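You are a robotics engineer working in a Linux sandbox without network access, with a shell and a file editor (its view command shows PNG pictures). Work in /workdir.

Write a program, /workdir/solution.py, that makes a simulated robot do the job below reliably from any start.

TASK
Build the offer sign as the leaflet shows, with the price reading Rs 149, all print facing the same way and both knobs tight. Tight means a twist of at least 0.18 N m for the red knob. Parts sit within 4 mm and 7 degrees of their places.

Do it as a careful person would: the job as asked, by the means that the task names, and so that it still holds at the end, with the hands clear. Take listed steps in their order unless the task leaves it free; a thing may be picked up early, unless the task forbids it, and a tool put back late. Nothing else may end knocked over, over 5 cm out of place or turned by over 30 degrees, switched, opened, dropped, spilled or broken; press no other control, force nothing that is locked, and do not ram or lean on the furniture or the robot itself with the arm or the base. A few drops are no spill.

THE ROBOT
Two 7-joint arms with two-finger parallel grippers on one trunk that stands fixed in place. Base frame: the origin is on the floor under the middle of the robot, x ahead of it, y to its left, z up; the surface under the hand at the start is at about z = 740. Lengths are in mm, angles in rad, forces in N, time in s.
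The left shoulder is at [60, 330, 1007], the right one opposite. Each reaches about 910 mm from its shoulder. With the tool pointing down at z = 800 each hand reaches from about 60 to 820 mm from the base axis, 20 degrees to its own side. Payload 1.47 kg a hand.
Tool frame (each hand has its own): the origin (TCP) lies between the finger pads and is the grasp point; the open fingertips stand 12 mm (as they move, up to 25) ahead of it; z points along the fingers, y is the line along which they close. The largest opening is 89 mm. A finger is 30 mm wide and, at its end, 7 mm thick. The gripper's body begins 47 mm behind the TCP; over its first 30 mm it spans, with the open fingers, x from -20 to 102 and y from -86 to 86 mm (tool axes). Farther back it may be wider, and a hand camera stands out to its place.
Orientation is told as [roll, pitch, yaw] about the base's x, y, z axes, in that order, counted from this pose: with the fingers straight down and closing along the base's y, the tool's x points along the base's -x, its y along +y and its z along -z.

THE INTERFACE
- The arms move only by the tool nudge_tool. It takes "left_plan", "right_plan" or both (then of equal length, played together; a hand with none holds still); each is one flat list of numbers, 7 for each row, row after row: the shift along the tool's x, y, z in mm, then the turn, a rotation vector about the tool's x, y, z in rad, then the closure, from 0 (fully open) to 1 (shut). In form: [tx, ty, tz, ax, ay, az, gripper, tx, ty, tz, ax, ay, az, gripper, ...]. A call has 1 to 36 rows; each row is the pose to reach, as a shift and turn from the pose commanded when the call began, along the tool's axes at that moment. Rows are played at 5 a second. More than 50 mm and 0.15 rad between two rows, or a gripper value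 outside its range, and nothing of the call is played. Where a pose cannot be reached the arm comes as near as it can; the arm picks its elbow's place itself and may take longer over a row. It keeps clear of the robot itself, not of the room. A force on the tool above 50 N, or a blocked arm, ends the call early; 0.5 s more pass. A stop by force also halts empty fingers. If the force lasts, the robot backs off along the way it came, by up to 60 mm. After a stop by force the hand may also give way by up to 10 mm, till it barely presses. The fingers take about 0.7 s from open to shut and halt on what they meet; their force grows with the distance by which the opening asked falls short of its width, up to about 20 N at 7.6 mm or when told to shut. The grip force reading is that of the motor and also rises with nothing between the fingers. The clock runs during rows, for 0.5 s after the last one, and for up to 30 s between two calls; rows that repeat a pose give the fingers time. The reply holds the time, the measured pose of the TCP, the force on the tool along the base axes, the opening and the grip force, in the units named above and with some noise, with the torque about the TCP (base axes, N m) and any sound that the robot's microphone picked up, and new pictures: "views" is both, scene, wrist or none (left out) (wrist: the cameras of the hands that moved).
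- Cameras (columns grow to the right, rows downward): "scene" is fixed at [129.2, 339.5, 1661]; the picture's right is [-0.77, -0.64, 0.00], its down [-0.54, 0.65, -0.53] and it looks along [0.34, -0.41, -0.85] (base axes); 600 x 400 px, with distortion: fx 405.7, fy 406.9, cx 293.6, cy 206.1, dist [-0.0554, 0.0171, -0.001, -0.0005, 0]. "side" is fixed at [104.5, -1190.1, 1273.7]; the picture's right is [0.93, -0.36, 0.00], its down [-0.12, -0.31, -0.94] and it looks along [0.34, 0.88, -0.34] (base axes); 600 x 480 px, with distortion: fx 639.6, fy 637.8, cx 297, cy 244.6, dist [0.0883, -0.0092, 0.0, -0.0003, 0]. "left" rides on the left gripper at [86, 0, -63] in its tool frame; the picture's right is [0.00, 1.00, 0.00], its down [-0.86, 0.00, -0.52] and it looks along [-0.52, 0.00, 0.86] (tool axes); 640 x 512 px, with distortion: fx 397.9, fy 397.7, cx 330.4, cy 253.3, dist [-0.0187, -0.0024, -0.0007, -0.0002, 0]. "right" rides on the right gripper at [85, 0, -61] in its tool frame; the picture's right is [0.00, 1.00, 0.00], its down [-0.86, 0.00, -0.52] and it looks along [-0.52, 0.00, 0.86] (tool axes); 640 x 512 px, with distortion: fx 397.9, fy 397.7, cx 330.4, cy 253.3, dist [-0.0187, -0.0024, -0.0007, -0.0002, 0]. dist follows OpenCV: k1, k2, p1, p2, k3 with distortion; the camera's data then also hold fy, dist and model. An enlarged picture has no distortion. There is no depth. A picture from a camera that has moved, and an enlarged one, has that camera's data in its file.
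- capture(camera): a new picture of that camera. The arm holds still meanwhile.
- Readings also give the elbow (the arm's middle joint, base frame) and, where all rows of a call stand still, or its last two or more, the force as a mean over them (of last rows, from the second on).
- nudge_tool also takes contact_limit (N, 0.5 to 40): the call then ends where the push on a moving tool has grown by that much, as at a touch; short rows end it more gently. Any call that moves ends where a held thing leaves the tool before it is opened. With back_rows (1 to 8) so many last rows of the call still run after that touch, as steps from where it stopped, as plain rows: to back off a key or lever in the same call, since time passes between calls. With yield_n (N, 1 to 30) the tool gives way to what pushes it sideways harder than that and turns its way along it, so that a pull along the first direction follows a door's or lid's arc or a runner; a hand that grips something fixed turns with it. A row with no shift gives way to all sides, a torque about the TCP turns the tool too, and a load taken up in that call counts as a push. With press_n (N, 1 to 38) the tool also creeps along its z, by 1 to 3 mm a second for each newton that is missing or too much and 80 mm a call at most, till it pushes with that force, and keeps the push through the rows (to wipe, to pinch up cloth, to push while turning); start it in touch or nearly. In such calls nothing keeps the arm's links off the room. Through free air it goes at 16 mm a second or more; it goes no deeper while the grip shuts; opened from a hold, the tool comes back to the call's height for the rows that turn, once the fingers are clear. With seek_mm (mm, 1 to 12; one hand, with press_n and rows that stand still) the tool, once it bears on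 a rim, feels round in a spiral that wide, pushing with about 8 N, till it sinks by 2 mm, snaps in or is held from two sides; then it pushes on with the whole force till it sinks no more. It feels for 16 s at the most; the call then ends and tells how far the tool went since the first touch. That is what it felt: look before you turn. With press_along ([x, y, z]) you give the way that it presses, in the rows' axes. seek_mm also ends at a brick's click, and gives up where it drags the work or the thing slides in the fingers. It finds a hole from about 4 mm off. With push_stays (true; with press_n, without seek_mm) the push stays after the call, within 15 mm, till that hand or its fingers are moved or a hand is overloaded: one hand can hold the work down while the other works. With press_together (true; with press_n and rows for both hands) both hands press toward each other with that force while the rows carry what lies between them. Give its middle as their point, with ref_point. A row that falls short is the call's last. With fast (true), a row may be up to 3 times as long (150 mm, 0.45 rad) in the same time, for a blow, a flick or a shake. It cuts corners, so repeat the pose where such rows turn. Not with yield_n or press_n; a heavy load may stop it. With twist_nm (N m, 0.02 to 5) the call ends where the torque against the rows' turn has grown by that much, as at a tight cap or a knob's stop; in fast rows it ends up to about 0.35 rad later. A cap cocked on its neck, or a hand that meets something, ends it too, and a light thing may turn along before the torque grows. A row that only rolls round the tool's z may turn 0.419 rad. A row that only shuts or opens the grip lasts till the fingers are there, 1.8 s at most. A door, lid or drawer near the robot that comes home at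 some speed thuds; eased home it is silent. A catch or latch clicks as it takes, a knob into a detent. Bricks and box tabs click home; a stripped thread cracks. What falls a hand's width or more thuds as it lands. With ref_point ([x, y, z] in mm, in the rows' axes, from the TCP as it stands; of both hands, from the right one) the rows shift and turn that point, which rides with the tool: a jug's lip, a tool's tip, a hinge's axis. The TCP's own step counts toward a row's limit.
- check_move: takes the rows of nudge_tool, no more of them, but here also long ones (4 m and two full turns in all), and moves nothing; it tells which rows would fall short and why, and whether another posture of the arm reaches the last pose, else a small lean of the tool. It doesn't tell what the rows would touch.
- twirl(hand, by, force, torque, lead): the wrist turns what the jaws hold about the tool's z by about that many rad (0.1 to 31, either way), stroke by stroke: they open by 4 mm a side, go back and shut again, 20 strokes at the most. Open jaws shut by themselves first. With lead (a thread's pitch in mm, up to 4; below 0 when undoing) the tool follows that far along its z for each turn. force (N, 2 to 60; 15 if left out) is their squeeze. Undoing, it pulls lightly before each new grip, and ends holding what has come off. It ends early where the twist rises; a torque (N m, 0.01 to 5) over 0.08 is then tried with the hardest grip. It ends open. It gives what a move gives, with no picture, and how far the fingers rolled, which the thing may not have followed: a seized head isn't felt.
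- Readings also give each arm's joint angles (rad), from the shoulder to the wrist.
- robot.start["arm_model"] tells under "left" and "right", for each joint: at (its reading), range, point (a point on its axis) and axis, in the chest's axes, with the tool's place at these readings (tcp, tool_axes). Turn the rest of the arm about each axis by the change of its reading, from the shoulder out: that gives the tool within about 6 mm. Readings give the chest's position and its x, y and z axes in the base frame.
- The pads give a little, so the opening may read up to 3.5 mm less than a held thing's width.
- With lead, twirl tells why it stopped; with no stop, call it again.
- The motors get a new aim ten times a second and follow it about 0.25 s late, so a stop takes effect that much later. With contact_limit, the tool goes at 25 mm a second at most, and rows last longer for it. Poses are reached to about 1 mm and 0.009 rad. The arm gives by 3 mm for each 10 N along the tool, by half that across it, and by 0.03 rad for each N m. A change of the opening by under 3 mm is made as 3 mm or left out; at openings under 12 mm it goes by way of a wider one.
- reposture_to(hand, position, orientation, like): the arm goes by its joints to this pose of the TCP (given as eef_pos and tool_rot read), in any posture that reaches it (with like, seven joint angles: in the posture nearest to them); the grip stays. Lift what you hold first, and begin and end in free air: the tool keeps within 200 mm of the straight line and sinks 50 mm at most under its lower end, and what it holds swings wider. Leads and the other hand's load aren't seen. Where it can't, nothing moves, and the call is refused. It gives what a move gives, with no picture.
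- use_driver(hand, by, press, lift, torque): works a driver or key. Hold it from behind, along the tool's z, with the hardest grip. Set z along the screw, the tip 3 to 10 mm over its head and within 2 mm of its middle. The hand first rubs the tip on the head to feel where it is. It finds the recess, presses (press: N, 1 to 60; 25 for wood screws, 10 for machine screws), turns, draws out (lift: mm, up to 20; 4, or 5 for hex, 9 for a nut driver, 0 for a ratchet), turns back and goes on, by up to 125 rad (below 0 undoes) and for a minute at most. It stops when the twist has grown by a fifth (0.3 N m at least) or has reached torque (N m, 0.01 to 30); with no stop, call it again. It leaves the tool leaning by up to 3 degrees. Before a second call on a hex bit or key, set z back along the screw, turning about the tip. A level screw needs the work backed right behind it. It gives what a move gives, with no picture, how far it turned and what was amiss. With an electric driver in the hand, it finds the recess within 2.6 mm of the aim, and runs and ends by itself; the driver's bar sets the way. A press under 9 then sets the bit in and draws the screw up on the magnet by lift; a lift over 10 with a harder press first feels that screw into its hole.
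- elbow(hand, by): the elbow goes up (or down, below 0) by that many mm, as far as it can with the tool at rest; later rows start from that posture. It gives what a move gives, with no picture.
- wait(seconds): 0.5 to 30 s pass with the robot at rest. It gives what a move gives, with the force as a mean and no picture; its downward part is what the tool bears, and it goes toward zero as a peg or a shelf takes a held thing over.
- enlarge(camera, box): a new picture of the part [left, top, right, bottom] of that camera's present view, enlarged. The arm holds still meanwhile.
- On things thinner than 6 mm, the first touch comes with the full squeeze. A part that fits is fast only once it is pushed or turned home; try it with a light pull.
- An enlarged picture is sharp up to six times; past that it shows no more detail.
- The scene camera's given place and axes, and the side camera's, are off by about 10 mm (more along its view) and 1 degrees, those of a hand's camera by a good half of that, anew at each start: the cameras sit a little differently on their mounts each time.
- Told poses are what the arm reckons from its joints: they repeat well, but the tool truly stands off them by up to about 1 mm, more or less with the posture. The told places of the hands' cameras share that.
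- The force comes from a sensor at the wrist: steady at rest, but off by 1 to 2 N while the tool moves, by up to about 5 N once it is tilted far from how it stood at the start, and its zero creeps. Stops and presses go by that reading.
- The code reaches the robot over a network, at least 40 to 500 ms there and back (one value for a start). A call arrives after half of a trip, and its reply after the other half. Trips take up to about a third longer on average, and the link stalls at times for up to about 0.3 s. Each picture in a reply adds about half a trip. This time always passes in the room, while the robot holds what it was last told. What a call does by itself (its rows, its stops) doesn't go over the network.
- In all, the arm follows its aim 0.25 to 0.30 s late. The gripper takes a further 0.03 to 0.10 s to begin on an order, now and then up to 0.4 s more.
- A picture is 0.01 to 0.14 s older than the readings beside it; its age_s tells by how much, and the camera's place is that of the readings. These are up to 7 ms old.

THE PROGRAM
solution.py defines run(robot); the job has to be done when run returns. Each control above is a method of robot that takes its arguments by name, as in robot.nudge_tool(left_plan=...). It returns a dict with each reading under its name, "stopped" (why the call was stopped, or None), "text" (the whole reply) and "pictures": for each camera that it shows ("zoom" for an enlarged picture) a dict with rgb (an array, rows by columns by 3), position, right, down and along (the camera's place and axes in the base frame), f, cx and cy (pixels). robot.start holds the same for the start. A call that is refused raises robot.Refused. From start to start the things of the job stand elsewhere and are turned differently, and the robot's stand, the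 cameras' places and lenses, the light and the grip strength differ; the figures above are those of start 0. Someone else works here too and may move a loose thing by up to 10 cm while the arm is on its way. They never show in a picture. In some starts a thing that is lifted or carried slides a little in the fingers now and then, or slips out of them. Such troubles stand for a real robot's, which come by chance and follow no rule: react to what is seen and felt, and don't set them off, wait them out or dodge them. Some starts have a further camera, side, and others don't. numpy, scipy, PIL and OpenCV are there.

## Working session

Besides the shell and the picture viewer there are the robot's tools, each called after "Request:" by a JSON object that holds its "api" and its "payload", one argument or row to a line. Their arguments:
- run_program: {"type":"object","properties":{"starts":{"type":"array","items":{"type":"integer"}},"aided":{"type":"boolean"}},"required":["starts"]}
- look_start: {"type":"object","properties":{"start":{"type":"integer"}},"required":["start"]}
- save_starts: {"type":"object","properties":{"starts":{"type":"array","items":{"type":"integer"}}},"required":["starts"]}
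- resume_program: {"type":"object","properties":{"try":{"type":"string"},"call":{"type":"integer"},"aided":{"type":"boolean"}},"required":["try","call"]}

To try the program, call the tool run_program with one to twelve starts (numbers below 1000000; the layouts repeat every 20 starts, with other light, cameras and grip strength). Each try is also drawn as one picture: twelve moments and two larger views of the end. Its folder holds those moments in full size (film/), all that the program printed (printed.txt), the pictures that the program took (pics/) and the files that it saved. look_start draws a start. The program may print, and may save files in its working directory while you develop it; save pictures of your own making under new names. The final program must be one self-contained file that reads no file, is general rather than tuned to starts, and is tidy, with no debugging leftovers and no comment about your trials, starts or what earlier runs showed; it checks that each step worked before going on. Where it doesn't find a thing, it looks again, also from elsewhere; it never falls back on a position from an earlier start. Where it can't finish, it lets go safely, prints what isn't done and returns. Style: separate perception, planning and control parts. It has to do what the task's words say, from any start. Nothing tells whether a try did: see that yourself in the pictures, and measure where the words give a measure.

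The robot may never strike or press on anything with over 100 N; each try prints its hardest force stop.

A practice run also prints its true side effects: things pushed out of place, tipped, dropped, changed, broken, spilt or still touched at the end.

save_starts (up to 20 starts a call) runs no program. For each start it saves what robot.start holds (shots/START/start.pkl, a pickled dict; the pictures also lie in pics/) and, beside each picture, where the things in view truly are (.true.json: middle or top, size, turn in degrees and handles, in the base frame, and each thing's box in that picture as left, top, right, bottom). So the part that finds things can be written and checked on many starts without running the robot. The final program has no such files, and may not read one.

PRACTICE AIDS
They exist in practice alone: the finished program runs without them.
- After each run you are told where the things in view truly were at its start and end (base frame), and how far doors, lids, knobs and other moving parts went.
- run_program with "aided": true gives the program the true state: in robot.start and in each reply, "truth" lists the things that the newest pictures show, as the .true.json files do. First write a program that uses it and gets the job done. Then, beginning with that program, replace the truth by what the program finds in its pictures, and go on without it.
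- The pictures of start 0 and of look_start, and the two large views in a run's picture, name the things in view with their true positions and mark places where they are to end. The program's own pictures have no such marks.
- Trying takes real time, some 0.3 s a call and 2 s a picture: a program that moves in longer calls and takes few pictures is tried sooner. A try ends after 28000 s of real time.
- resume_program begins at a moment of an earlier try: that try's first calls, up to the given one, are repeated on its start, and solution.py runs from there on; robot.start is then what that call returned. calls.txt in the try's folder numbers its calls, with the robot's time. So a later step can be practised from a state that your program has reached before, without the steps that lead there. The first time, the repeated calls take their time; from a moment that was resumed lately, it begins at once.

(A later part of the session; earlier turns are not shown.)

```bash
cd /workdir; wc -l src/*.py dev/*.py; ls runs | tail -8; cat src/a_geom.py src/b_parts.py
```

```text
   201 src/a_geom.py
   157 src/b_parts.py
   362 src/c_vision.py
   337 src/d_find.py
   332 src/e_plan.py
   125 src/f_control.py
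   468 src/g_job.py
    27 dev/data.py
   122 dev/fit0.py
    51 dev/lib0.py
    37 dev/lib1.py
     7 dev/m2.py
     5 dev/m3.py
     5 dev/m4.py
     9 dev/m5.py
    14 dev/m6.py
    25 dev/meas1.py
     9 dev/meas2.py
    12 dev/meas3.py
    19 dev/meas4.py
    21 dev/meas5.py
    17 dev/mont.py
    11 dev/plot.py
    26 dev/replay.py
    51 dev/survey.py
    12 dev/t_all.py
    10 dev/t_cal.py
    18 dev/t_col.py
    38 dev/t_col2.py
    16 dev/t_det.py
    29 dev/t_face.py
    10 dev/t_map.py
     9 dev/tab.py
    68 dev/trace.py
  2660 total
019_start32
019_start33
019_start34
019_start35
019_start37
019_start39
020_start0
020_start5
import itertools
from dataclasses import dataclass, field
from functools import cached_property

import cv2
import numpy as np
from scipy.linalg import expm
from scipy.ndimage import gaussian_filter1d
from scipy.optimize import least_squares
from scipy.spatial.transform import Rotation

# =============================================================================
# Geometry
# =============================================================================

EX, EY, EZ = np.eye(3)
TOOL_DOWN = np.diag([-1.0, 1.0, -1.0])


def unit(v):
    v = np.asarray(v, float)
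    return v / np.maximum(np.linalg.norm(v, axis=-1, keepdims=True), 1e-12)


def turn(axis, degrees):
    return Rotation.from_rotvec(unit(axis) * np.radians(degrees)).as_matrix()


def pose(position=(0, 0, 0), rotation=np.eye(3)):
    T = np.eye(4)
    T[:3, :3], T[:3, 3] = rotation, position
    return T


def inverse(T):
    return pose(-T[:3, :3].T @ T[:3, 3], T[:3, :3].T)


def apply(T, points):
    return np.asarray(points, float) @ T[:3, :3].T + T[:3, 3]


def shifted(T, by):
    return pose(T[:3, 3] + by, T[:3, :3])


def raised(T, height):
    return shifted(T, height * EZ)


def stepped(T, step):
    """T after a small shift and a turn about its own origin, both in its parent's axes."""
    return pose(T[:3, 3] + step[:3], Rotation.from_rotvec(step[3:]).as_matrix() @ T[:3, :3])


def difference(T, reference):
    """The step that takes reference to T."""
    spin = Rotation.from_matrix(T[:3, :3] @ reference[:3, :3].T).as_rotvec()
    return np.r_[T[:3, 3] - reference[:3, 3], spin]


def twisted(T, twist):
    """T after a screw motion that is given about the base frame's origin."""
    generator = np.zeros((4, 4))
    generator[:3, :3], generator[:3, 3] = np.cross(np.eye(3), twist[3:]), twist[:3]
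    return expm(generator) @ T


def spread(frame, shifts, turns):
    """Six twists that span an uncertainty of so many mm and degrees along a frame's axes."""
    axes, sizes = frame[:3, :3], np.r_[np.ones(3) * shifts, np.ones(3) * np.radians(turns)]
    return np.block([[axes, np.cross(frame[:3, 3], axes.T).T], [np.zeros((3, 3)), axes]]) * sizes


def gap(A, B):
    """Distance in mm and angle in degrees between two poses."""
    step = difference(A, B)
    return np.linalg.norm(step[:3]), np.degrees(np.linalg.norm(step[3:]))


def heading(vector):
    return np.degrees(np.arctan2(vector[1], vector[0]))


def lean(T):
    """Angle in degrees between a pose's z axis and the vertical."""
    return np.degrees(np.arccos(np.clip(T[2, 2], -1, 1)))


def wrap(degrees):
    return (degrees + 180) % 360 - 180


class Shape:
    """A rigid thing as boxes that hide and collide, and edges that show in pictures.

    A thing that isn't of one tone has marks instead: a tone and the points that show it.
    """

    def __init__(self, tone, symmetry=1):
        self.tone, self.symmetry = tone, symmetry
        self.boxes = np.zeros((0, 2, 3))
        self.edges = np.zeros((0, 13))
        self.marks = None

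    def edge(self, a, b, normal, other=None, radius=0.0):
        """An edge between the faces with these normals, or a line on one face."""
        a, b = np.asarray(a, float), np.asarray(b, float)
        count = max(1, int(round(np.linalg.norm(b - a))))
        points = a + (np.arange(count)[:, None] + 0.5) / count * (b - a)
        rest = np.r_[unit(b - a), normal, normal if other is None else other, radius]
        self.edges = np.vstack([self.edges, np.c_[points, np.tile(rest, (count, 1))]])

    def solid(self, low, high):
        self.boxes = np.concatenate([self.boxes, [[low, high]]])

    def box(self, low, high, radius=0.0):
        """A solid box with its twelve, possibly rounded, edges."""
        self.solid(low, high)
        ends = np.array([low, high], float) + [[radius], [-radius]]
        for k, i, j in ((0, 1, 2), (1, 2, 0), (2, 0, 1)):
            for side_i, side_j in itertools.product((0, 1), repeat=2):
                a, b = ends.copy()
                a[i] = b[i] = ends[side_i, i]
                a[j] = b[j] = ends[side_j, j]
                self.edge(a, b, np.eye(3)[i] * (2 * side_i - 1), np.eye(3)[j] * (2 * side_j - 1), radius)

    def block(self, length, width, bottom, top, radius=0.0, x=0.0):
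        self.box((x - length / 2, -width / 2, bottom), (x + length / 2, width / 2, top), radius)

    def outline(self, corners, normal):
        for a, b in zip(corners, np.roll(corners, -1, axis=0)):
            self.edge(a, b, normal)

    def rectangle(self, x, y, z, length, width, up=1):
        corners = [(x + i * length / 2, y + j * width / 2, z) for i, j in ((-1, -1), (1, -1), (1, 1), (-1, 1))]
        self.outline(corners, up * EZ)

    def circle(self, x, z, radius, up=1):
        angles = np.linspace(0, 2 * np.pi, 24, endpoint=False)
        self.outline([(x + radius * np.cos(a), radius * np.sin(a), z) for a in angles], up * EZ)

    def prism(self, sides, radius, bottom, top):
        """An upright regular prism with a corner on the x axis."""
        rays = [turn(EZ, 180 * k / sides) @ EX for k in range(2 * sides + 1)]
        for k in range(0, 2 * sides, 2):
            a, b, face = radius * rays[k], radius * rays[k + 2], rays[k + 1]
            self.edge(a + top * EZ, b + top * EZ, face, EZ)
            self.edge(a + bottom * EZ, b + bottom * EZ, face, -EZ)
            self.edge(a + bottom * EZ, a + top * EZ, face, turn(EZ, -360 / sides) @ face)

    def rod(self, radius, bottom, top):
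        """The two flanks of an upright cylinder."""
        for normal in (EX, EY, -EX, -EY):
            self.edge(bottom * EZ, top * EZ, normal, np.cross(EZ, normal), -radius)

    @cached_property
    def corners(self):
        return box_corners(self.boxes).reshape(-1, 3)

    @cached_property
    def core(self):
        """Points that lie well inside."""
        return np.vstack([lattice(low + np.minimum(3, (high - low) / 2), high - np.minimum(3, (high - low) / 2), 10)
                          for low, high in self.boxes])

    @cached_property
    def skin(self):
        """Points all over the surface."""
        clouds = [(lattice(low, high, 7), low, high) for low, high in self.boxes]
        return np.vstack([cloud[((cloud == low) | (cloud == high)).any(axis=1)] for cloud, low, high in clouds])

    @cached_property
    def middle(self):
        return (self.boxes.min(axis=(0, 1)) + self.boxes.max(axis=(0, 1))) / 2


def lattice(low, high, spacing):
    """Evenly spread points that fill a box."""
    lines = [np.linspace(a, b, int(np.ceil((b - a) / spacing)) + 1) for a, b in zip(low, high)]
    return np.stack(np.meshgrid(*lines, indexing="ij"), axis=-1).reshape(-1, len(lines))


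def box_corners(boxes):
    return boxes[:, np.array(list(itertools.product((0, 1), repeat=3))), [0, 1, 2]]


def hidden(points, eye, boxes, shrink):
    """Which of the points the boxes hide from the eye."""
    low, high = boxes[:, 0] + shrink, boxes[:, 1] - shrink
    rays = points - eye
    slope = 1 / np.where(np.abs(rays) < 1e-9, 1e-9, rays)[:, None]
    near, far = (low - eye) * slope, (high - eye) * slope
    enter, leave = np.minimum(near, far).max(axis=2), np.maximum(near, far).min(axis=2)
    return ((enter < leave) & (enter < 1) & (leave > 0)).any(axis=1)


def distance(points, boxes):
    """The least distance from the points to the boxes, along the boxes' axes; below zero inside."""
    outside = np.maximum(boxes[:, 0] - points[:, None], points[:, None] - boxes[:, 1])
    return outside.max(axis=2).min(initial=np.inf)
from a_geom import *

# =============================================================================
# The parts. Each has its origin under its middle, z up and its print toward -y.
# =============================================================================

TABLE = 740.0
SPAN = 100.0
PLATE_TOP, SOCKET_TOP, COLLAR_TOP, SHOULDER, RAIL_TOP, STUD_TOP, RIDGE_TOP = 12, 34, 66.6, 147, 157, 168, 173
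BLOCK_WIDTHS = {"Rs": 44, "1": 30, "4": 38, "9": 39, "5": 40, "7": 37}
POCKETS = {"Rs": -59.7, "1": -18.6, "4": 19.4, "9": 61.9}
LABEL_Y = -36.1
STARS = np.arange(-60, 61, 30)
# The strokes of each block's print, as lines through points (x, z) of its face.
STROKES = {
    "Rs": [[(-16, 23), (-16, 52), (-6, 52), (-1, 48), (-1, 42), (-6, 38), (-16, 38)], [(-9, 38), (-1, 23)],
           [(14, 39), (10, 41), (6, 38), (7, 34), (14, 30), (15, 26), (10, 23), (6, 25)]],
    "1": [[(0, 18), (0, 59)]],
    "4": [[(-12, 59), (-12, 38), (12, 38)], [(12, 59), (12, 18)]],
    "9": [[(12, 38), (-12, 38), (-12, 59), (12, 59), (12, 18), (-12, 18)]],
    "5": [[(12, 59), (-12, 59), (-12, 38), (12, 38), (12, 18), (-12, 18)]],
    "7": [[(-12, 59), (12, 59), (12, 18)]],
}


def foot_shape():
    shape = Shape("dark")
    shape.block(250, 100, 0, PLATE_TOP, radius=3)
    for x in (-SPAN, SPAN):
        shape.block(22.8, 22.8, PLATE_TOP, SOCKET_TOP, radius=0.4, x=x)
        shape.rectangle(x, 0, SOCKET_TOP, 16.5, 16.5)
    shape.rectangle(0, LABEL_Y, PLATE_TOP + 0.6, 131, 19.1)
    return shape


def post_shape():
    shape = Shape(None, symmetry=4)
    shape.block(11.9, 11.9, 0, 135, radius=0.5)
    shape.block(20.8, 20.8, 49.4, 54.6, radius=0.4)
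    shape.solid((-2.2, -2.2, 135), (2.2, 2.2, 155))
    shape.rod(3, 136, 154)
    shape.circle(0, 156, 2)
    shape.marks = "white", np.vstack([lattice((-8, -8, 53), (8, 8, 53), 16), lattice((-3, -3, 135), (3, 3, 135), 6)])
    return shape


def price_rail_shape():
    shape = Shape("red")
    shape.block(226, 25.9, 0, 16, radius=0.5)
    for x in (-SPAN, SPAN):
        shape.rectangle(x, 0, 16, 15, 15)
        shape.rectangle(x, 0, 0, 15, 15, up=-1)
    for x in POCKETS.values():
        shape.rectangle(x, 0, 16, 21.5, 11.5)
    return shape


def top_rail_shape():
    shape = Shape("black", symmetry=2)
    shape.block(226, 26, 0, 9.8, radius=0.5)
    shape.block(161, 10, 9.8, 26, radius=0.3)
    shape.rectangle(0, 0, 26, 156, 4.5)
    for x in (-SPAN, SPAN):
        shape.circle(x, 9.8, 3.5)
    return shape


def block_shape(width):
    shape = Shape("white")
    shape.block(width, 19.9, 10, 66, radius=0.8)
    shape.block(20, 10, 0, 10, radius=0.5)
    return shape


def knob_shape():
    shape = Shape("red", symmetry=10)
    shape.prism(10, 14.06, 5, 16)
    shape.circle(0, 16, 3.3)
    shape.rod(7.8, 0, 5)
    for half in ((13.2, 4.3), (11.0, 8.2), (4.3, 13.2)):
        shape.solid((-half[0], -half[1], 5), (*half, 16))
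    shape.solid((-5.5, -5.5, 0), (5.5, 5.5, 5))
    return shape


def poster_shape():
    shape = Shape(None)
    shape.block(150, 1.2, 0, 70)
    shape.edge((-75, -0.6, 52), (75, -0.6, 52), -EY)
    shape.marks = "yellow", lattice((-66, 0, 29), (66, 0, 47), 20)
    return shape


def tray_shape(length, width):
    shape = Shape(None)
    x, y = length / 2, width / 2
    for low, high in (((-x, -y), (x, 4 - y)), ((-x, y - 4), (x, y)), ((-x, -y), (4 - x, y)), ((x - 4, -y), (x, y))):
        shape.solid((*low, 8), (*high, 14))
    return shape


SHAPES = {"foot": foot_shape(), "post": post_shape(), "price rail": price_rail_shape(),
          "top rail": top_rail_shape(), "knob": knob_shape(), "poster": poster_shape(),
          "block": block_shape(38), **{text: block_shape(width) for text, width in BLOCK_WIDTHS.items()}}


@dataclass(eq=False)
class Body:
    """A thing in the room, the views that it was found in, and whether its front is known."""
    kind: str
    pose: np.ndarray
    shape: Shape = None
    views: list = field(default_factory=list)
    support: float = 0.0
    read: bool = False

    def __post_init__(self):
        self.shape = self.shape or SHAPES[self.kind]

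    @property
    def middle(self):
        return apply(self.pose, self.shape.middle)

    @property
    def centred(self):
        return pose(self.middle, self.pose[:3, :3])

    @property
    def bottom(self):
        return apply(self.pose, self.shape.corners)[:, 2].min()

    @property
    def top(self):
        return apply(self.pose, self.shape.corners)[:, 2].max()


def fingertip(opening):
    """How far the fingertips stand ahead of the TCP."""
    return np.sqrt(55 ** 2 - (opening / 2 - 9) ** 2) - 29.7


def finger_boxes(opening):
    """Both fingers with their links and the palm, in the tool frame."""
    half, tip = opening / 2, fingertip(opening)
    finger = np.array([[(-16, half, tip - 42), (16, half + 7, tip)],
                       [(-9, half + 7, tip - 42), (9, half + 14, tip - 6)],
                       [(-14, half + 1, tip - 62), (14, half + 22, tip - 42)],
                       [(-14, 0.6 * half, tip - 95), (14, 0.74 * half + 53.5, tip - 52)]])
    mirrored = np.sort(finger * (1, -1, 1), axis=1)
    return np.concatenate([finger, mirrored, [[(-22, -54, -80), (22, 54, -47)]]])


def hand_boxes(opening):
    """The whole hand with its wrist and camera, in the tool frame."""
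    rest = [[(-38, -54, -150), (38, 54, -80)], [(-45, -45, -290), (45, 45, -150)],
            [(70, -15, -94), (108, 15, -56)], [(30, -7, -130), (80, 7, -80)], [(-60, -20, -116), (-30, 20, -74)]]
    return np.concatenate([finger_boxes(opening), rest])
```

```bash
cd /workdir; cat src/c_vision.py
```

```text
from b_parts import *

# =============================================================================
# Perception: pictures
# =============================================================================


def ramp(values, low, high):
    return np.clip((values - low) / (high - low), 0, 1)


class Camera:
    """A hand's camera: how far it sits off its told place, and the colour in which it shows the table."""

    def __init__(self):
        self.error = np.eye(4)
        self.table_colour = None


class View:
    """One picture, without distortion, and what rode on the hand when it was taken."""

    def __init__(self, picture, camera, tool, opening, load=None):
        self.camera, self.tool, self.opening, self.load = camera, tool, opening, load
        self.focal, self.centre = picture["f"], np.array([picture["cx"], picture["cy"]])
        rgb = np.ascontiguousarray(picture["rgb"])
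        if "dist" in picture:
            lens = np.array([[self.focal, 0, picture["cx"]], [0, picture["fy"], picture["cy"]], [0, 0, 1]])
            ideal = lens.copy()
            ideal[1, 1] = self.focal
            rgb = cv2.undistort(rgb, lens, np.array(picture["dist"], float), None, ideal)
        self.image = cv2.GaussianBlur(rgb.astype(np.float32), (0, 0), 0.8)
        axes = Rotation.from_matrix(np.c_[picture["right"], picture["down"], picture["along"]])
        self.told = pose(picture["position"], axes.as_matrix())
        self.tones = {}

    @property
    def pose(self):
        return self.told @ self.camera.error

    def project(self, points):
        """Pixels of base-frame points, and whether each lies in the picture."""
        local = apply(inverse(self.pose), points)
        pixels = self.centre + self.focal * local[..., :2] / np.maximum(local[..., 2:], 1)
        inside = (pixels > 4) & (pixels < np.array(self.image.shape[1::-1]) - 5)
        return pixels, inside.all(axis=-1) & (local[..., 2] > 30)

    def hides(self, points, others=(), target=None):
        """Which base-frame points lie behind the fingers, what they hold, or other bodies."""
        screens = [(self.tool, finger_boxes(self.opening))]
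        screens += [(body.pose, body.shape.boxes) for body in others if body is not target]
        if self.load and self.load[0] is not target:
            screens.append((self.load[1], self.load[0].shape.boxes))
        eye, result = self.pose[:3, 3], np.zeros(len(points), bool)
        for T, boxes in screens:
            back = inverse(T)
            result |= hidden(apply(back, points), apply(back, eye), boxes, -0.8)
        return result

    def clear(self):
        """The part of the picture that the fingers leave free."""
        if "clear" not in self.tones:
            mask = np.ones(self.image.shape[:2], np.float32)
            for T, boxes in [(self.tool, finger_boxes(self.opening))] + (
                    [(self.load[1], self.load[0].shape.boxes)] if self.load else []):
                for corners in box_corners(boxes + [[-2], [2]]):
                    pixels = np.clip(self.project(apply(T, corners))[0], -3e3, 3e3)
                    cv2.fillConvexPoly(mask, cv2.convexHull(pixels.astype(np.int32)), 0)
            self.tones["clear"] = mask
        return self.tones["clear"]

    def tone(self, name):
        """How much each pixel looks like a material, from 0 to 1."""
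        if name not in self.tones:
            self.tones[name] = tone_map(self.image, self.camera.table_colour, name).astype(np.float32)
        return self.tones[name]


def sample(image, pixels):
    pixels = pixels.astype(np.float32)
    return cv2.remap(image, pixels[..., 0], pixels[..., 1], cv2.INTER_LINEAR, borderMode=cv2.BORDER_REPLICATE)


def chroma(colours):
    """Greenness, warmth and brightness, all as logarithms."""
    red, green, blue = np.moveaxis(np.log(colours + 12), -1, 0)
    return green - (red + blue) / 2, red - blue, (red + green + blue) / 3


def table_colour(views):
    """The commonest colour among the greenish greys of some pictures."""
    colours = np.concatenate([view.image[::6, ::6][view.clear()[::6, ::6] > 0] for view in views])
    green, warm, bright = chroma(colours)
    plain = (np.abs(warm + 0.1) < 0.4) & (bright > np.log(55))
    return np.median(colours[plain & (green > np.percentile(green[plain], 50))], axis=0)


def tone_map(image, table, name):
    green, warm, bright = (value - reference for value, reference in zip(chroma(image), chroma(table)))
    if name == "yellow":
        return ramp(green, 0.05, 0.12) * ramp(warm, 0.15, 0.35) * ramp(3 * green - warm, -0.3, -0.15)
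    if name == "red":
        return ramp(-green, 0.2, 0.32) * ramp(warm, 0.35, 0.55)
    if name == "wood":
        return ramp(warm, 0.28, 0.4) * ramp(-np.abs(green + 0.04), -0.16, -0.1)
    green = green - 0.04 * ramp(image.mean(axis=2), 205, 235)
    if name == "table":
        return ramp(-np.abs(green), -0.07, -0.03) * ramp(-np.abs(warm), -0.32, -0.2) * ramp(bright, -1.1, -0.9)
    grey = ramp(-green, 0.03, 0.065) * ramp(green, -0.25, -0.17) * ramp(-warm, -0.42, -0.3)
    if name == "dark":
        return grey * ramp(-bright, -0.3, -0.1)
    if name == "black":
        return ramp(-bright, 0.3, 0.55) * ramp(-warm, -0.32, -0.2) * np.maximum(grey, ramp(-bright, 0.8, 1.0))
    return grey * ramp(bright, -0.5, -0.1)


# =============================================================================
# Perception: fitting a part's edges to pictures
# =============================================================================


def visible_edges(shape, eye, stride=1):
    """Edge points that an eye in the part's frame sees, their directions, their outward sides,
    and which of them lie on the outline."""
    edges = shape.edges[::stride]
    points, along, first, second, radius = edges[:, :3], edges[:, 3:6], edges[:, 6:9], edges[:, 9:12], edges[:, 12:13]
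    rays = unit(points - eye)
    facing = [(normal * rays).sum(axis=1) < -0.02 for normal in (first, second)]
    rim = facing[0] ^ facing[1]
    outward = unit(np.cross(along, rays))
    outward *= np.where((outward * (first + second)).sum(axis=1) < 0, -1, 1)[:, None]
    lift = np.where(rim[:, None], outward, unit(first + second))
    points = points + np.abs(radius) * lift
    seen = np.where(radius[:, 0] < 0, rim, facing[0] | facing[1])
    seen &= ~hidden(points + (0.3 + 0.5 * np.maximum(radius, 0)) * lift - 0.3 * rays, eye, shape.boxes, 0.1)
    rim &= ~hidden(points + 1.5 * outward + 400 * rays, eye, shape.boxes, 0)
    return points[seen], along[seen], outward[seen], rim[seen]


class Edges:
    """A body's edges as one view should show them, and what the picture holds across each."""

    def __init__(self, view, body, T, others, spacing):
        camera = view.pose
        self.view, self.shape = view, body.shape
        self.scale = view.focal / np.linalg.norm(apply(T, body.shape.middle) - camera[:3, 3])
        stride = int(np.ceil(spacing / self.scale))
        points, along, outward, rim = visible_edges(body.shape, apply(inverse(T), camera[:3, 3]), stride)
        points = apply(T, points)
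        pixels, keep = view.project(points)
        keep &= ~view.hides(points, others, body)
        self.pixels, self.rim, points = pixels[keep], rim[keep], points[keep]
        local = apply(inverse(camera), points)
        along, outward = (v[keep] @ T[:3, :3].T @ camera[:3, :3] for v in (along, outward))
        along, outward = (v[:, :2] * local[:, 2:] - local[:, :2] * v[:, 2:] for v in (along, outward))
        self.normals = unit(along[:, ::-1] * (1, -1))
        self.normals *= np.where((self.normals * outward).sum(axis=1) < 0, -1, 1)[:, None]
        pull = np.c_[self.normals, -(self.normals * local[:, :2]).sum(axis=1) / local[:, 2]]
        pull = (view.focal / local[:, 2:] * pull) @ camera[:3, :3].T
        self.slopes = np.c_[pull, np.cross(points, pull)]

    def __len__(self):
        return len(self.pixels)

    def across(self, image, reach):
        lines = self.pixels[:, None] + np.arange(-reach, reach + 1)[:, None] * self.normals[:, None]
        along = 1.5 * self.normals[:, None, ::-1] * (1, -1)
        return sum(sample(image, lines + k * along) for k in (-1, 0, 1)) / 3

    def steps(self, reach):
        """The picture's slope across each edge, and the strength of its peaks from 0 to 1."""
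        colours = self.across(self.view.image, reach + 1)
        slope = np.linalg.norm(colours[:, 2:] - colours[:, :-2], axis=2)
        contrast = slope / (colours[:, 1:-1].mean(axis=2) + 30)
        peaks = np.zeros(slope.shape, bool)
        peaks[:, 1:-1] = (slope[:, 1:-1] >= slope[:, 2:]) & (slope[:, 1:-1] > slope[:, :-2])
        return slope, peaks * contrast ** 2 / (contrast ** 2 + 0.1 ** 2)

    def nearest(self, reach):
        """The offset in pixels and the strength of the picture's edge next to each point."""
        slope, strength = self.steps(reach + 1)
        offsets, rows = np.arange(-reach - 1, reach + 2), np.arange(len(self))
        best = np.clip((strength * np.exp(-2 * (offsets / reach) ** 2)).argmax(axis=1), 1, 2 * reach + 1)
        before, at, after = (slope[rows, best + k] for k in (-1, 0, 1))
        fraction = np.clip(0.5 * (before - after) / np.minimum(before - 2 * at + after, -1e-6), -0.5, 0.5)
        return offsets[best] + fraction, strength[rows, best]

    def merits(self, reach):
        """A function of blur: how well each point would sit at each offset, by edges and by colour."""
        strength = self.steps(reach)[1] * np.where(self.rim, 1.0, 0.5)[:, None]
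        if self.shape.tone:
            drop = -np.gradient(self.across(self.view.tone(self.shape.tone), reach), axis=1)
            strength = 0.6 * strength + 1.5 * self.rim[:, None] * drop

        def blurred(blur):
            table = gaussian_filter1d(strength, blur, axis=1, mode="constant") * 2.5 * blur
            return np.clip(table, -0.5, 1.2 if self.shape.tone else 0.8)
        return blurred


def search(body, views, freedom, others, start, size, random):
    """The best pose within about `size` times the freedom, by narrowing random trials."""
    T = twisted(body.pose, freedom @ start)
    sets = [edges for edges in (Edges(view, body, T, others, 6) for view in views) if len(edges) > 3]
    if not sets:
        return start
    slopes = [edges.slopes @ freedom for edges in sets]
    reaches = [int(np.clip(2.5 * size * np.linalg.norm(slope, axis=1).max(), 4, 80)) for slope in slopes]
    merits = [edges.merits(reach) for edges, reach in zip(sets, reaches)]
    trials = size * random.standard_normal((1500, 6))
    for fineness in (7, 12, 20, 32):
        trials[0] = 0
        total = -0.004 * sum(map(len, sets)) * ((start + trials) ** 2).sum(axis=1)
        for slope, reach, merit in zip(slopes, reaches, merits):
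            columns = np.clip(slope @ trials.T + reach + 0.5, 0, 2 * reach).astype(np.intp)
            total += np.take_along_axis(merit(max(0.9, reach / fineness)), columns, axis=1).sum(axis=0)
        best = trials[np.argsort(-total)[:30]]
        scatter = (best - best.mean(axis=0)) / np.sqrt(len(best))
        noise = 0.6 * random.standard_normal((900, 30)) @ scatter + 0.03 * size * random.standard_normal((900, 6))
        trials = np.vstack([best[:1], best, best[np.arange(900) % 30 // 2] + noise])
    return start + best[:3].mean(axis=0)


def faces(view, T):
    """Whether a view looks at the front of a part with this pose."""
    return unit(view.pose[:3, 3] - T[:3, 3]) @ T[:3, 1] < -0.2


def colour_match(body, T, views, others):
    """How well the views show a body's own colour where it would be, from 0 to 1."""
    tone, points = body.shape.marks or (body.shape.tone, body.shape.core)
    points, values = apply(T, points), []
    for view in views:
        if body.kind != "poster" or faces(view, T):
            pixels, inside = view.project(points)
            values.extend(sample(view.tone(tone), pixels[None])[0][inside & ~view.hides(points, others, body)])
    return ramp(np.mean(values), 0.2, 0.65) if values else 0.9


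@dataclass
class Fit:
    """A pose; for each view the share and the count of its edge points; and how well the views fix it."""
    pose: np.ndarray
    shares: list
    counts: list
    colour: float
    information: np.ndarray

    @property
    def support(self):
        return self.colour * np.dot(self.shares, self.counts) / (sum(self.counts) + 10)

    @property
    def evidence(self):
        """Edge points borne out, less those that are missing."""
        return np.dot(self.colour * np.array(self.shares) - 0.45, self.counts)


def fit(body, views, freedom, others=(), rounds=(1.0, 0.35)):
    """Fits a body to the views. Each view may be off a little, as the arm's readings are."""
    random, state = np.random.default_rng(0), np.zeros(6)
    for size in rounds:
        state = search(body, views, freedom, others, state, size, random)
    play = spread(pose(body.middle), 0.4, 0.1)
    offsets = np.zeros((len(views), 6))
    for width in (2.0, 1.4, 1.0, 0.8):
        T = twisted(body.pose, freedom @ state)
        normal, right, terms, shares, counts = np.eye(6), -state, [], [], []
        for view, offset in zip(views, offsets):
            edges = Edges(view, body, twisted(T, play @ offset), others, 3)
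            tolerance = width * max(1.0, 0.25 * edges.scale)
            misses, strength = edges.nearest(int(2 * tolerance + 1)) if len(edges) else np.zeros((2, 0))
            weights = 0.3 * strength / (1 + (misses / tolerance) ** 2) ** 2 / tolerance ** 2
            shared, own = edges.slopes @ freedom, edges.slopes @ play
            misses_before = misses + own @ offset
            solver = np.linalg.solve(np.eye(6) + own.T * weights @ own, own.T * weights)
            weighed = shared.T * weights - (shared.T * weights @ own) @ solver
            normal, right = normal + weighed @ shared, right + weighed @ misses_before
            terms.append((solver, misses_before, shared))
            worth = np.where(edges.rim, 1.0, 0.4)
            hits = ramp(strength, 0.15, 0.5) * ramp(-np.abs(misses) / tolerance, -2.0, -1.0)
            shares.append(hits @ worth / max(worth.sum(), 1))
            counts.append(worth.sum())
        step = np.linalg.solve(normal, right)
        offsets = [solver @ (misses - shared @ step) for solver, misses, shared in terms]
        state = state + step
    back = np.linalg.inv(freedom)
    T = twisted(body.pose, freedom @ state)
    return Fit(T, shares, counts, colour_match(body, T, views, others), back.T @ (normal - np.eye(6)) @ back)


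def follow(body, views, others, frame, shifts, turns, wider=4):
    """Fits a body where it is thought to be, or further off if the pictures clearly say so."""
    near = fit(body, views, spread(frame, shifts, turns), others, (0.6,))
    shifts, turns = (np.where(np.greater_equal(sizes, 1), wider, 1) * sizes for sizes in (shifts, turns))
    far = fit(body, views, spread(frame, shifts, turns), others)
    return far if far.evidence > near.evidence + 0.03 * sum(near.counts) + 2 else near


# =============================================================================
# Perception: maps of the table
# =============================================================================

CELL = 2.5
MAP_X, MAP_Y = np.arange(200, 1040, CELL), np.arange(-680, 680, CELL)
GRID = np.stack(np.meshgrid(MAP_X, MAP_Y, indexing="ij"), axis=-1)


def layer(view, image, height):
    """A picture drawn onto a level plane."""
    corner = np.array([[0, CELL, MAP_X[0]], [CELL, 0, MAP_Y[0]], [0, 0, height], [0, 0, 1]])
    lens = np.array([[view.focal, 0, view.centre[0]], [0, view.focal, view.centre[1]], [0, 0, 1]])
    mapping = lens @ inverse(view.pose)[:3] @ corner
    drawn = cv2.warpPerspective(image, mapping, GRID.shape[1::-1], flags=cv2.INTER_LINEAR | cv2.WARP_INVERSE_MAP)
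    ahead = (GRID - view.pose[:2, 3]) @ view.pose[:2, 2] + (height - view.pose[2, 3]) * view.pose[2, 2] > 0
    return drawn * (ahead if drawn.ndim == 2 else ahead[..., None])


def tone_slice(views, tone, height):
    """How much the views agree that a material fills each cell of a level plane."""
    seen = sum(layer(view, view.clear(), height) for view in views)
    votes = sum(layer(view, view.clear() * view.tone(tone), height) for view in views)
    return (votes / (seen + 0.1)) ** 2


def rectangle_kernel(length, width, yaw, border):
    """Weights that average over a turned rectangle, less its surroundings."""
    reach = int((np.hypot(length, width) / 2 + border) / CELL) + 1
    x, y = np.mgrid[-reach:reach + 1, -reach:reach + 1] * CELL
    c, s = np.cos(np.radians(yaw)), np.sin(np.radians(yaw))
    outside = np.maximum(np.abs(c * x + s * y) - length / 2, np.abs(c * y - s * x) - width / 2)
    inner, outer = ramp(-outside, -1, 1), ramp(outside, 1, 3) * ramp(-outside, -border - 1, -border + 1)
    return (inner / inner.sum() - outer / outer.sum()).astype(np.float32)


def peaks(scores, least, apart, most):
    """The cells of a map's highest peaks."""
    scores, found = scores.copy(), []
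    while len(found) < most and scores.max() > least:
        cell = np.unravel_index(scores.argmax(), scores.shape)
        found.append(cell)
        cv2.circle(scores, (int(cell[1]), int(cell[0])), int(apart / CELL), -1, -1)
    return found


def rectangles(plane, length, width, least, most):
    """Places and headings at which a map shows a rectangle."""
    rows, columns = np.nonzero(plane > least)
    if not len(rows):
        return []
    crop = np.s_[max(rows.min() - 8, 0):rows.max() + 9, max(columns.min() - 8, 0):columns.max() + 9]
    yaws = np.arange(0, 180, 5 if length > 100 else 15 if length > width else 180)
    scores = np.array([cv2.filter2D(plane[crop], -1, rectangle_kernel(length, width, yaw, 10),
                                    borderType=cv2.BORDER_CONSTANT) for yaw in yaws])
    cells = peaks(scores.max(axis=0), least, 0.45 * length + 6, most)
    return [(GRID[crop][cell], yaws[scores[:, cell[0], cell[1]].argmax()]) for cell in cells]


def map_values(plane, points):
    cells = (np.asarray(points)[..., :2] - (MAP_X[0], MAP_Y[0])) / CELL + 0.5
    cells = np.clip(cells, 0, np.array(plane.shape) - 1).astype(int)
    return plane[cells[..., 0], cells[..., 1]]
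```

```bash
cd /workdir; cat src/d_find.py
```

```text
from c_vision import *

# =============================================================================
# Perception: the foot, and the cameras' places on the hands
# =============================================================================


def level(T, height=TABLE):
    """The upright pose at T's place and heading."""
    return pose((*T[:2, 3], height), turn(EZ, heading(T[:3, 0])))


def foot_sightings(view, others=()):
    """Fits of the foot to one picture, wherever it shows a yellow label on a dark plate."""
    dark, found = tone_slice([view], "dark", TABLE + PLATE_TOP), []
    for place, yaw in rectangles(tone_slice([view], "yellow", TABLE + PLATE_TOP), 131, 19, 0.25, 4):
        for angle in (yaw, yaw + 180):
            T = pose((*place, TABLE), turn(EZ, angle)) @ pose((0, -LABEL_Y, 0))
            plate = apply(T, np.mgrid[-100:101:20, -15:41:14, 0:1].reshape(3, -1).T)
            if map_values(dark, plate).mean() > 0.45:
                body = Body("foot", T)
                result = fit(body, [view], spread(body.centred, (6, 6, 12), (1, 1, 3)), others)
                if result.support > 0.6 and abs(result.pose[2, 3] - TABLE) < 25 and lean(result.pose) < 4:
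                    found.append((view, result))
    return found


def agreeing(sightings):
    """The best-supported group of sightings that put the foot in one place."""
    groups = [[other for other in sightings if np.all(np.less(gap(other[1].pose, one.pose), (32, 6)))]
              for _, one in sightings]
    return max(groups, key=lambda group: sum(result.support ** 4 for _, result in group), default=[])


def calibrate(camera, sightings):
    """Works out how a camera really sits on its hand. Returns the foot's pose, or None if the views disagree."""
    records = []
    for view, result in sightings:
        frame = spread(result.pose, 1, np.degrees(1))
        doubt = np.linalg.inv(frame.T @ result.information @ frame + np.diag([1e-3] * 3 + [100] * 3))
        doubt += np.diag([0.3] * 3 + [0.001] * 3) ** 2
        records.append((view.told, inverse(view.pose) @ result.pose, np.linalg.cholesky(np.linalg.inv(doubt)).T))

    def misfit(x):
        error, foot = stepped(np.eye(4), x[:6]), stepped(guess, x[6:])
        terms = [weight @ difference(inverse(foot) @ told @ error @ seen, np.eye(4)) for told, seen, weight in records]
        return np.concatenate([x / ([10] * 3 + [0.02] * 3 + [50, 50, 1, 0.002, 0.002, 0.2]), *terms])

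    while len(records) >= 3:
        guess = level(records[-1][0] @ records[-1][1])
        x = least_squares(misfit, np.zeros(12), loss="soft_l1", f_scale=2, x_scale=([1] * 3 + [0.003] * 3) * 2).x
        misses = np.linalg.norm(misfit(x)[12:].reshape(-1, 6), axis=1)
        if misses.max() < 6:
            camera.error = stepped(np.eye(4), x[:6])
            return level(stepped(guess, x[6:]))
        del records[misses.argmax()]
    return None


# =============================================================================
# Perception: finding loose parts
# =============================================================================

ROLLS = [turn(EX, angle) for angle in (0, 40, -40, 90, -90, 180)]
FLAT = [turn(EZ, way) @ turn(EX, 90 - rise) for way in (90, -90) for rise in (0, 30)]
# For each kind: the tone, height, length and width of what shows from above, and the attitudes that show so.
OUTLINES = {
    "price rail": [("red", 16, 226, 26, ROLLS)],
    "top rail": [("black", 16, 226, 26, ROLLS)],
    "knob": [("red", 16, 25, 25, [np.eye(3), turn(EX, 180)]),
             ("red", 22, 26, 14, [turn(EX, 90), turn(EX, -90)])],
    "block": [("white", 65, 38, 20, [np.eye(3), turn(EX, 180)]),
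              ("white", 20, 58, 38, FLAT),
              ("white", 37, 58, 20, [turn(EY, 90), turn(EY, -90)])],
    "post": [("white", 58, 20, 20, [turn(EZ, yaw) for yaw in (0, 30, 60)]),
             ("white", 14, 140, 12, [turn(EY, 93), turn(EY, -93)])],
    "poster": [("yellow", 45, 150, 14, [np.eye(3), turn(EZ, 180)])],
}


def resting(shape, rotation, place, floor):
    """The pose in which a shape with this attitude has its middle over the place and rests on the floor."""
    middle = rotation @ shape.middle
    return pose((*(place[:2] - middle[:2]), floor - (shape.corners @ rotation[2]).min()), rotation)


def best_views(body, views, others, count):
    """The views that show most of a body, and largest."""
    points, merits = apply(body.pose, body.shape.core), []
    for view in views:
        inside = view.project(points)[1] & (body.kind != "poster" or faces(view, body.pose))
        share = (inside & ~view.hides(points, others, body)).mean() if inside.any() else 0
        merits.append((share > 0.3) * share ** 2 / np.linalg.norm(body.middle - view.pose[:3, 3]))
    return [views[k] for k in np.argsort(merits)[::-1][:count] if merits[k] > 0]


def best_guess(guesses, views, others):
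    """Fits each guess roughly and the better ones closely, and returns the best that rests on something."""
    kind = guesses[0].kind
    views = max((best_views(guess, views, others, 4) for guess in guesses[:2]), key=len)
    if len(views) < 2:
        return None
    turns = np.array((12, 4, 4) if "rail" in kind else (3, 1, 5) if kind == "poster" else (10, 10, 10))
    for shifts, share, rounds, keep in ((5, 1, (1.0,), 3), (2, 0.4, (1.0, 0.35), 1)):
        fits = [(fit(guess, views, spread(guess.centred, shifts, share * turns), others, rounds), guess.shape)
                for guess in guesses]
        guesses = [Body(kind, result.pose, shape, views, result.support)
                   for result, shape in sorted(fits, key=lambda pair: -pair[0].evidence)]
        guesses = [guess for guess in guesses if guess.support > 0.3 and -4 < guess.bottom - TABLE < 30][:keep]
        if guesses and kind == "block":
            guesses += [Body(kind, guesses[0].pose, SHAPES[text]) for text in ("1", "Rs")]
    return guesses[0] if guesses else None


def overlaps(body, other):
    return distance(apply(inverse(other.pose) @ body.pose, body.shape.core), other.shape.boxes) < 0


def detect(kind, views, others, table):
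    """All parts of a kind that the views show on the table apart from the other bodies, the surest first."""
    found = []
    for tone, height, length, width, attitudes in OUTLINES[kind]:
        known, plane = [*others, *sure(found)], tone_slice(views, tone, TABLE + height) * table.open
        for other in known:
            if other.bottom < TABLE + height < other.top + 12 and other.kind != "foot":
                plane *= 1 - cv2.dilate(footprint(other), disc(3))
        for place, yaw in rectangles(plane, length, width, 0.25, 10):
            guesses = [Body(kind, resting(SHAPES[kind], turn(EZ, yaw) @ attitude, place, TABLE + floor))
                       for attitude in attitudes for floor in ((2, 14) if "rail" in kind and attitude[2, 2] == 1 else (5,))]
            found += filter(None, [best_guess(guesses, views, known)])
    kept = []
    for body in sorted(found, key=lambda body: -body.support):
        if not any(overlaps(body, other) or overlaps(other, body) for other in [*others, *kept]):
            kept.append(body)
    return kept


def sure(bodies):
    return [body for body in bodies if body.support > 0.7]


# =============================================================================
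# Perception: print
# =============================================================================

HALF_TURN = pose(rotation=turn(EZ, 180))


def face_picture(body, view, others, xs, y, zs):
    """A body's front as a view shows it, or None if it is hidden, far off or seen too obliquely."""
    x, z = np.meshgrid(xs, zs)
    points = apply(body.pose, np.stack([x, np.full(x.shape, y), z], axis=-1))
    eye = apply(inverse(body.pose), view.pose[:3, 3]) - (0, y, zs.mean())
    pixels, inside = view.project(points)
    if (-eye[1] / (eye @ eye) < 1 / 1000 or not inside.all()
            or view.hides(points[2:-2:3, 2:-2:3].reshape(-1, 3), others, body).mean() > 0.22):
        return None
    return sample(view.image, pixels)


def glyph(text):
    """A block's face at one pixel to the mm."""
    half = BLOCK_WIDTHS[text] // 2 - 2
    canvas = np.ones((53 * 4, (2 * half + 1) * 4), np.float32)
    for stroke in STROKES[text]:
        cv2.polylines(canvas, [(np.array(stroke) + (half, -12)) * 4 + 2], False, 0, 14 if text == "Rs" else 21)
    return cv2.GaussianBlur(cv2.resize(canvas, None, fx=0.25, fy=0.25, interpolation=cv2.INTER_AREA), (0, 0), 1.2)


def read_block(body, views, others):
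    """What a block's front says: a text, "" if it is blank, or None if no view tells."""
    scores = []
    for view in views:
        face = face_picture(body, view, others, np.arange(-24.0, 25), -10, np.arange(9.0, 68))
        if face is not None:
            grey = np.ascontiguousarray(face[..., 1])
            ink = 1 - np.percentile(grey[15:50, 12:37], 6) / np.median(grey[15:50, 12:37].max(axis=0))
            scores.append([(ink > 0.2) * cv2.matchTemplate(grey, glyph(text), cv2.TM_CCOEFF_NORMED).max()
                           for text in STROKES])
    if not scores:
        return None
    best = max(scores, key=max)
    second, first = np.argsort(best)[-2:]
    if best[first] > 0.68 and best[first] > best[second] + 0.04:
        return list(STROKES)[first]
    return "" if best[first] < 0.45 else None


def read_rail(body, views, others):
    """The rail's name if stars show on its front, "" if that is plain, or None if no view tells."""
    strengths = []
    for view in views:
        face = face_picture(body, view, others, np.arange(-75.0, 76), -13, np.arange(3.0, 13))
        if face is not None and np.median(tone_map(face, view.camera.table_colour, "red")) > 0.5:
            line = gaussian_filter1d(chroma(face)[0][2:-2].mean(axis=0), 2)
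            strengths.append(np.median(line[STARS + 75] - (line[STARS + 63] + line[STARS + 87]) / 2))
    return None if not strengths else "price rail" if max(strengths) > 0.08 else ""


# =============================================================================
# Perception: the table and what else stands on it
# =============================================================================


def disc(radius):
    return cv2.getStructuringElement(cv2.MORPH_ELLIPSE, (2 * int(radius / CELL) + 1,) * 2)


def footprint(body):
    """The map cells under a body."""
    mask = np.zeros(GRID.shape[:2], np.uint8)
    cells = (apply(body.pose, body.shape.corners)[:, :2] - GRID[0, 0]) / CELL + 0.5
    return cv2.fillConvexPoly(mask, cv2.convexHull(cells[:, ::-1].astype(np.int32)), 1)


def patches(mask, least):
    """The outlines of a mask's patches that cover at least so many square mm."""
    outlines = cv2.findContours(mask.astype(np.uint8), cv2.RETR_EXTERNAL, cv2.CHAIN_APPROX_SIMPLE)[0]
    return [outline for outline in outlines if cv2.contourArea(outline) * CELL ** 2 > least]


class Table:
    """Maps of the table: where it is bare, where parts may lie, its trays, and the clutter on it."""

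    def __init__(self, views, foot):
        plain, wood = tone_slice(views, "table", TABLE), tone_slice(views, "wood", TABLE + 10)
        cores = patches(cv2.morphologyEx(np.uint8(plain > 0.25), cv2.MORPH_OPEN, disc(12)), 1e4)
        top = cv2.fillConvexPoly(np.zeros(plain.shape, np.uint8), cv2.convexHull(np.vstack(cores)), 1)
        self.bare = top & (cv2.dilate(footprint(foot), disc(8)) | (plain > 0.04))
        self.trays = []
        for outline in patches(cv2.morphologyEx(np.uint8(wood > 0.16), cv2.MORPH_OPEN, disc(3)) & top, 1.5e4):
            (column, row), (length, width), angle = cv2.minAreaRect(outline)
            place = pose((*(GRID[0, 0] + CELL * np.array([row, column])), TABLE), turn(EZ, 90 - angle))
            self.trays.append(Body("tray", place, tray_shape(CELL * length, CELL * width)))
        self.raised = sum(map(footprint, self.trays), np.zeros_like(top))
        seen = sum(layer(view, view.clear(), TABLE) for view in views) > 0.5
        clutter = np.maximum.accumulate(top, axis=0) & seen & (self.bare + self.raised == 0)
        clutter = cv2.morphologyEx(cv2.morphologyEx(clutter, cv2.MORPH_CLOSE, disc(6)), cv2.MORPH_OPEN, disc(30))
        self.open = top & (cv2.dilate(clutter, disc(25)) == 0)
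        clouds = []
        for height in np.arange(TABLE + 20, TABLE + 340, 20):
            clutter &= cv2.morphologyEx(np.uint8(tone_slice(views, "table", height) < 0.04), cv2.MORPH_CLOSE, disc(20))
            clouds.append(np.pad(GRID[::5, ::5][clutter[::5, ::5] > 0], ((0, 0), (0, 1)), constant_values=height))
        self.clutter = np.vstack(clouds)


# =============================================================================
# Perception: what is known of the scene
# =============================================================================

# How many parts of each kind there are, and how well pictures must bear one out.
KIT = {"price rail": (1, 0.6), "top rail": (1, 0.6), "poster": (1, 0.6), "block": (6, 0.42), "post": (2, 0.55),
       "knob": (2, 0.55)}


def family(kind):
    return "block" if kind in BLOCK_WIDTHS else kind


class Scene:
    """The table, the foot with the parts that are fitted to it, and the loose parts."""

    def __init__(self):
        self.table = self.foot = None
        self.fitted, self.loose = [], []
        self.counted = False

    def bodies(self, *apart_from):
        return [body for body in (self.foot, *self.fitted, *self.loose) if body and body not in apart_from]

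    def obstacles(self, *apart_from):
        """Points of all that a hand has to keep off. Until the parts are found, a post may stand anywhere."""
        clouds = [] if self.counted else [lattice((200, -650, TABLE + 165), (900, 650, TABLE + 165), 25)]
        if self.table:
            bodies = self.table.trays + self.bodies(*apart_from)
            clouds += [self.table.clutter] + [apply(body.pose, body.shape.skin) for body in bodies]
        return np.vstack(clouds)

    def room(self, *apart_from):
        """A map of the distance to the nearest thing or edge on the table."""
        taken = sum(map(footprint, self.bodies(*apart_from)), self.table.raised)
        return CELL * cv2.distanceTransform(self.table.bare & (taken == 0), cv2.DIST_L2, 5)

    def move_sign(self, foot):
        for body in self.fitted:
            body.pose = foot @ inverse(self.foot.pose) @ body.pose
        self.foot.pose = foot

    def follow_sign(self, views, wider=4):
        """Updates the foot's pose from new views, and tells whether they show it."""
        result = follow(self.foot, views, self.bodies(), self.foot.centred, (2, 2, 0.3), (0.1, 0.1, 1), wider)
        if result.support > 0.5:
            self.move_sign(level(result.pose))
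        return result.support > 0.5

    def follow_part(self, part, views):
        """Updates a loose part's pose from views of which the last is new, and tells whether that shows it."""
        result = follow(part, views, self.bodies(), part.centred, 1.5, (2, 1, 1) if "rail" in part.kind else 2, 3)
        seen = result.shares[-1] > 0.45 and colour_match(part, result.pose, views[-1:], self.bodies()) > 0.45
        if seen:
            part.pose, part.views = result.pose, views
        return seen

    def take_stock(self, views, spare=None):
        """Forgets the loose parts that the views show to be gone, and looks in them for the missing ones."""
        for part in list(self.loose):
            clear = best_views(part, views, self.bodies(), 3)
            if len(clear) > 1 and fit(part, clear, spread(part.centred, 1.5, 1.5), self.bodies(), (1.0,)).support < 0.4:
                self.loose.remove(part)
        for kind, (count, least) in KIT.items():
            missing = count - sum(family(body.kind) == kind for body in [*self.bodies(), *filter(None, [spare])])
            if missing > 0:
                for part in detect(kind, views, self.bodies(), self.table)[:missing]:
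                    if part.support > least:
                        part.read = kind not in ("block", "price rail")
                        self.loose.append(part)
        self.counted = True

    def study(self, part, views):
        """Tells from the views which side of a block or the price rail is its front, and what a block says.

        A part of which only the back shows is turned round in the mind, and stays unread.
        """
        others = self.bodies(part)
        if part.kind == "block":
            flipped = resting(part.shape, part.pose[:3, :3] @ turn(EY, 180), part.middle, part.bottom)
            better = best_guess([part, Body("block", flipped, part.shape)], views, others)
            if better:
                part.pose, part.shape, part.views = better.pose, better.shape, better.views
        sides = [Body(part.kind, part.pose @ way, part.shape) for way in (np.eye(4), HALF_TURN)]
        prints = [(read_block if part.kind == "block" else read_rail)(side, views, others) for side in sides]
        if prints[1] and not prints[0] or prints == ["", None]:
            part.pose, prints = sides[1].pose, prints[::-1]
        if prints[0] and not prints[1]:
            part.kind, part.shape, part.read = prints[0], SHAPES[prints[0]], True
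            part.pose = fit(part, part.views, spread(part.centred, 1.5, 1.5), others, (1.0,)).pose
        return prints
```

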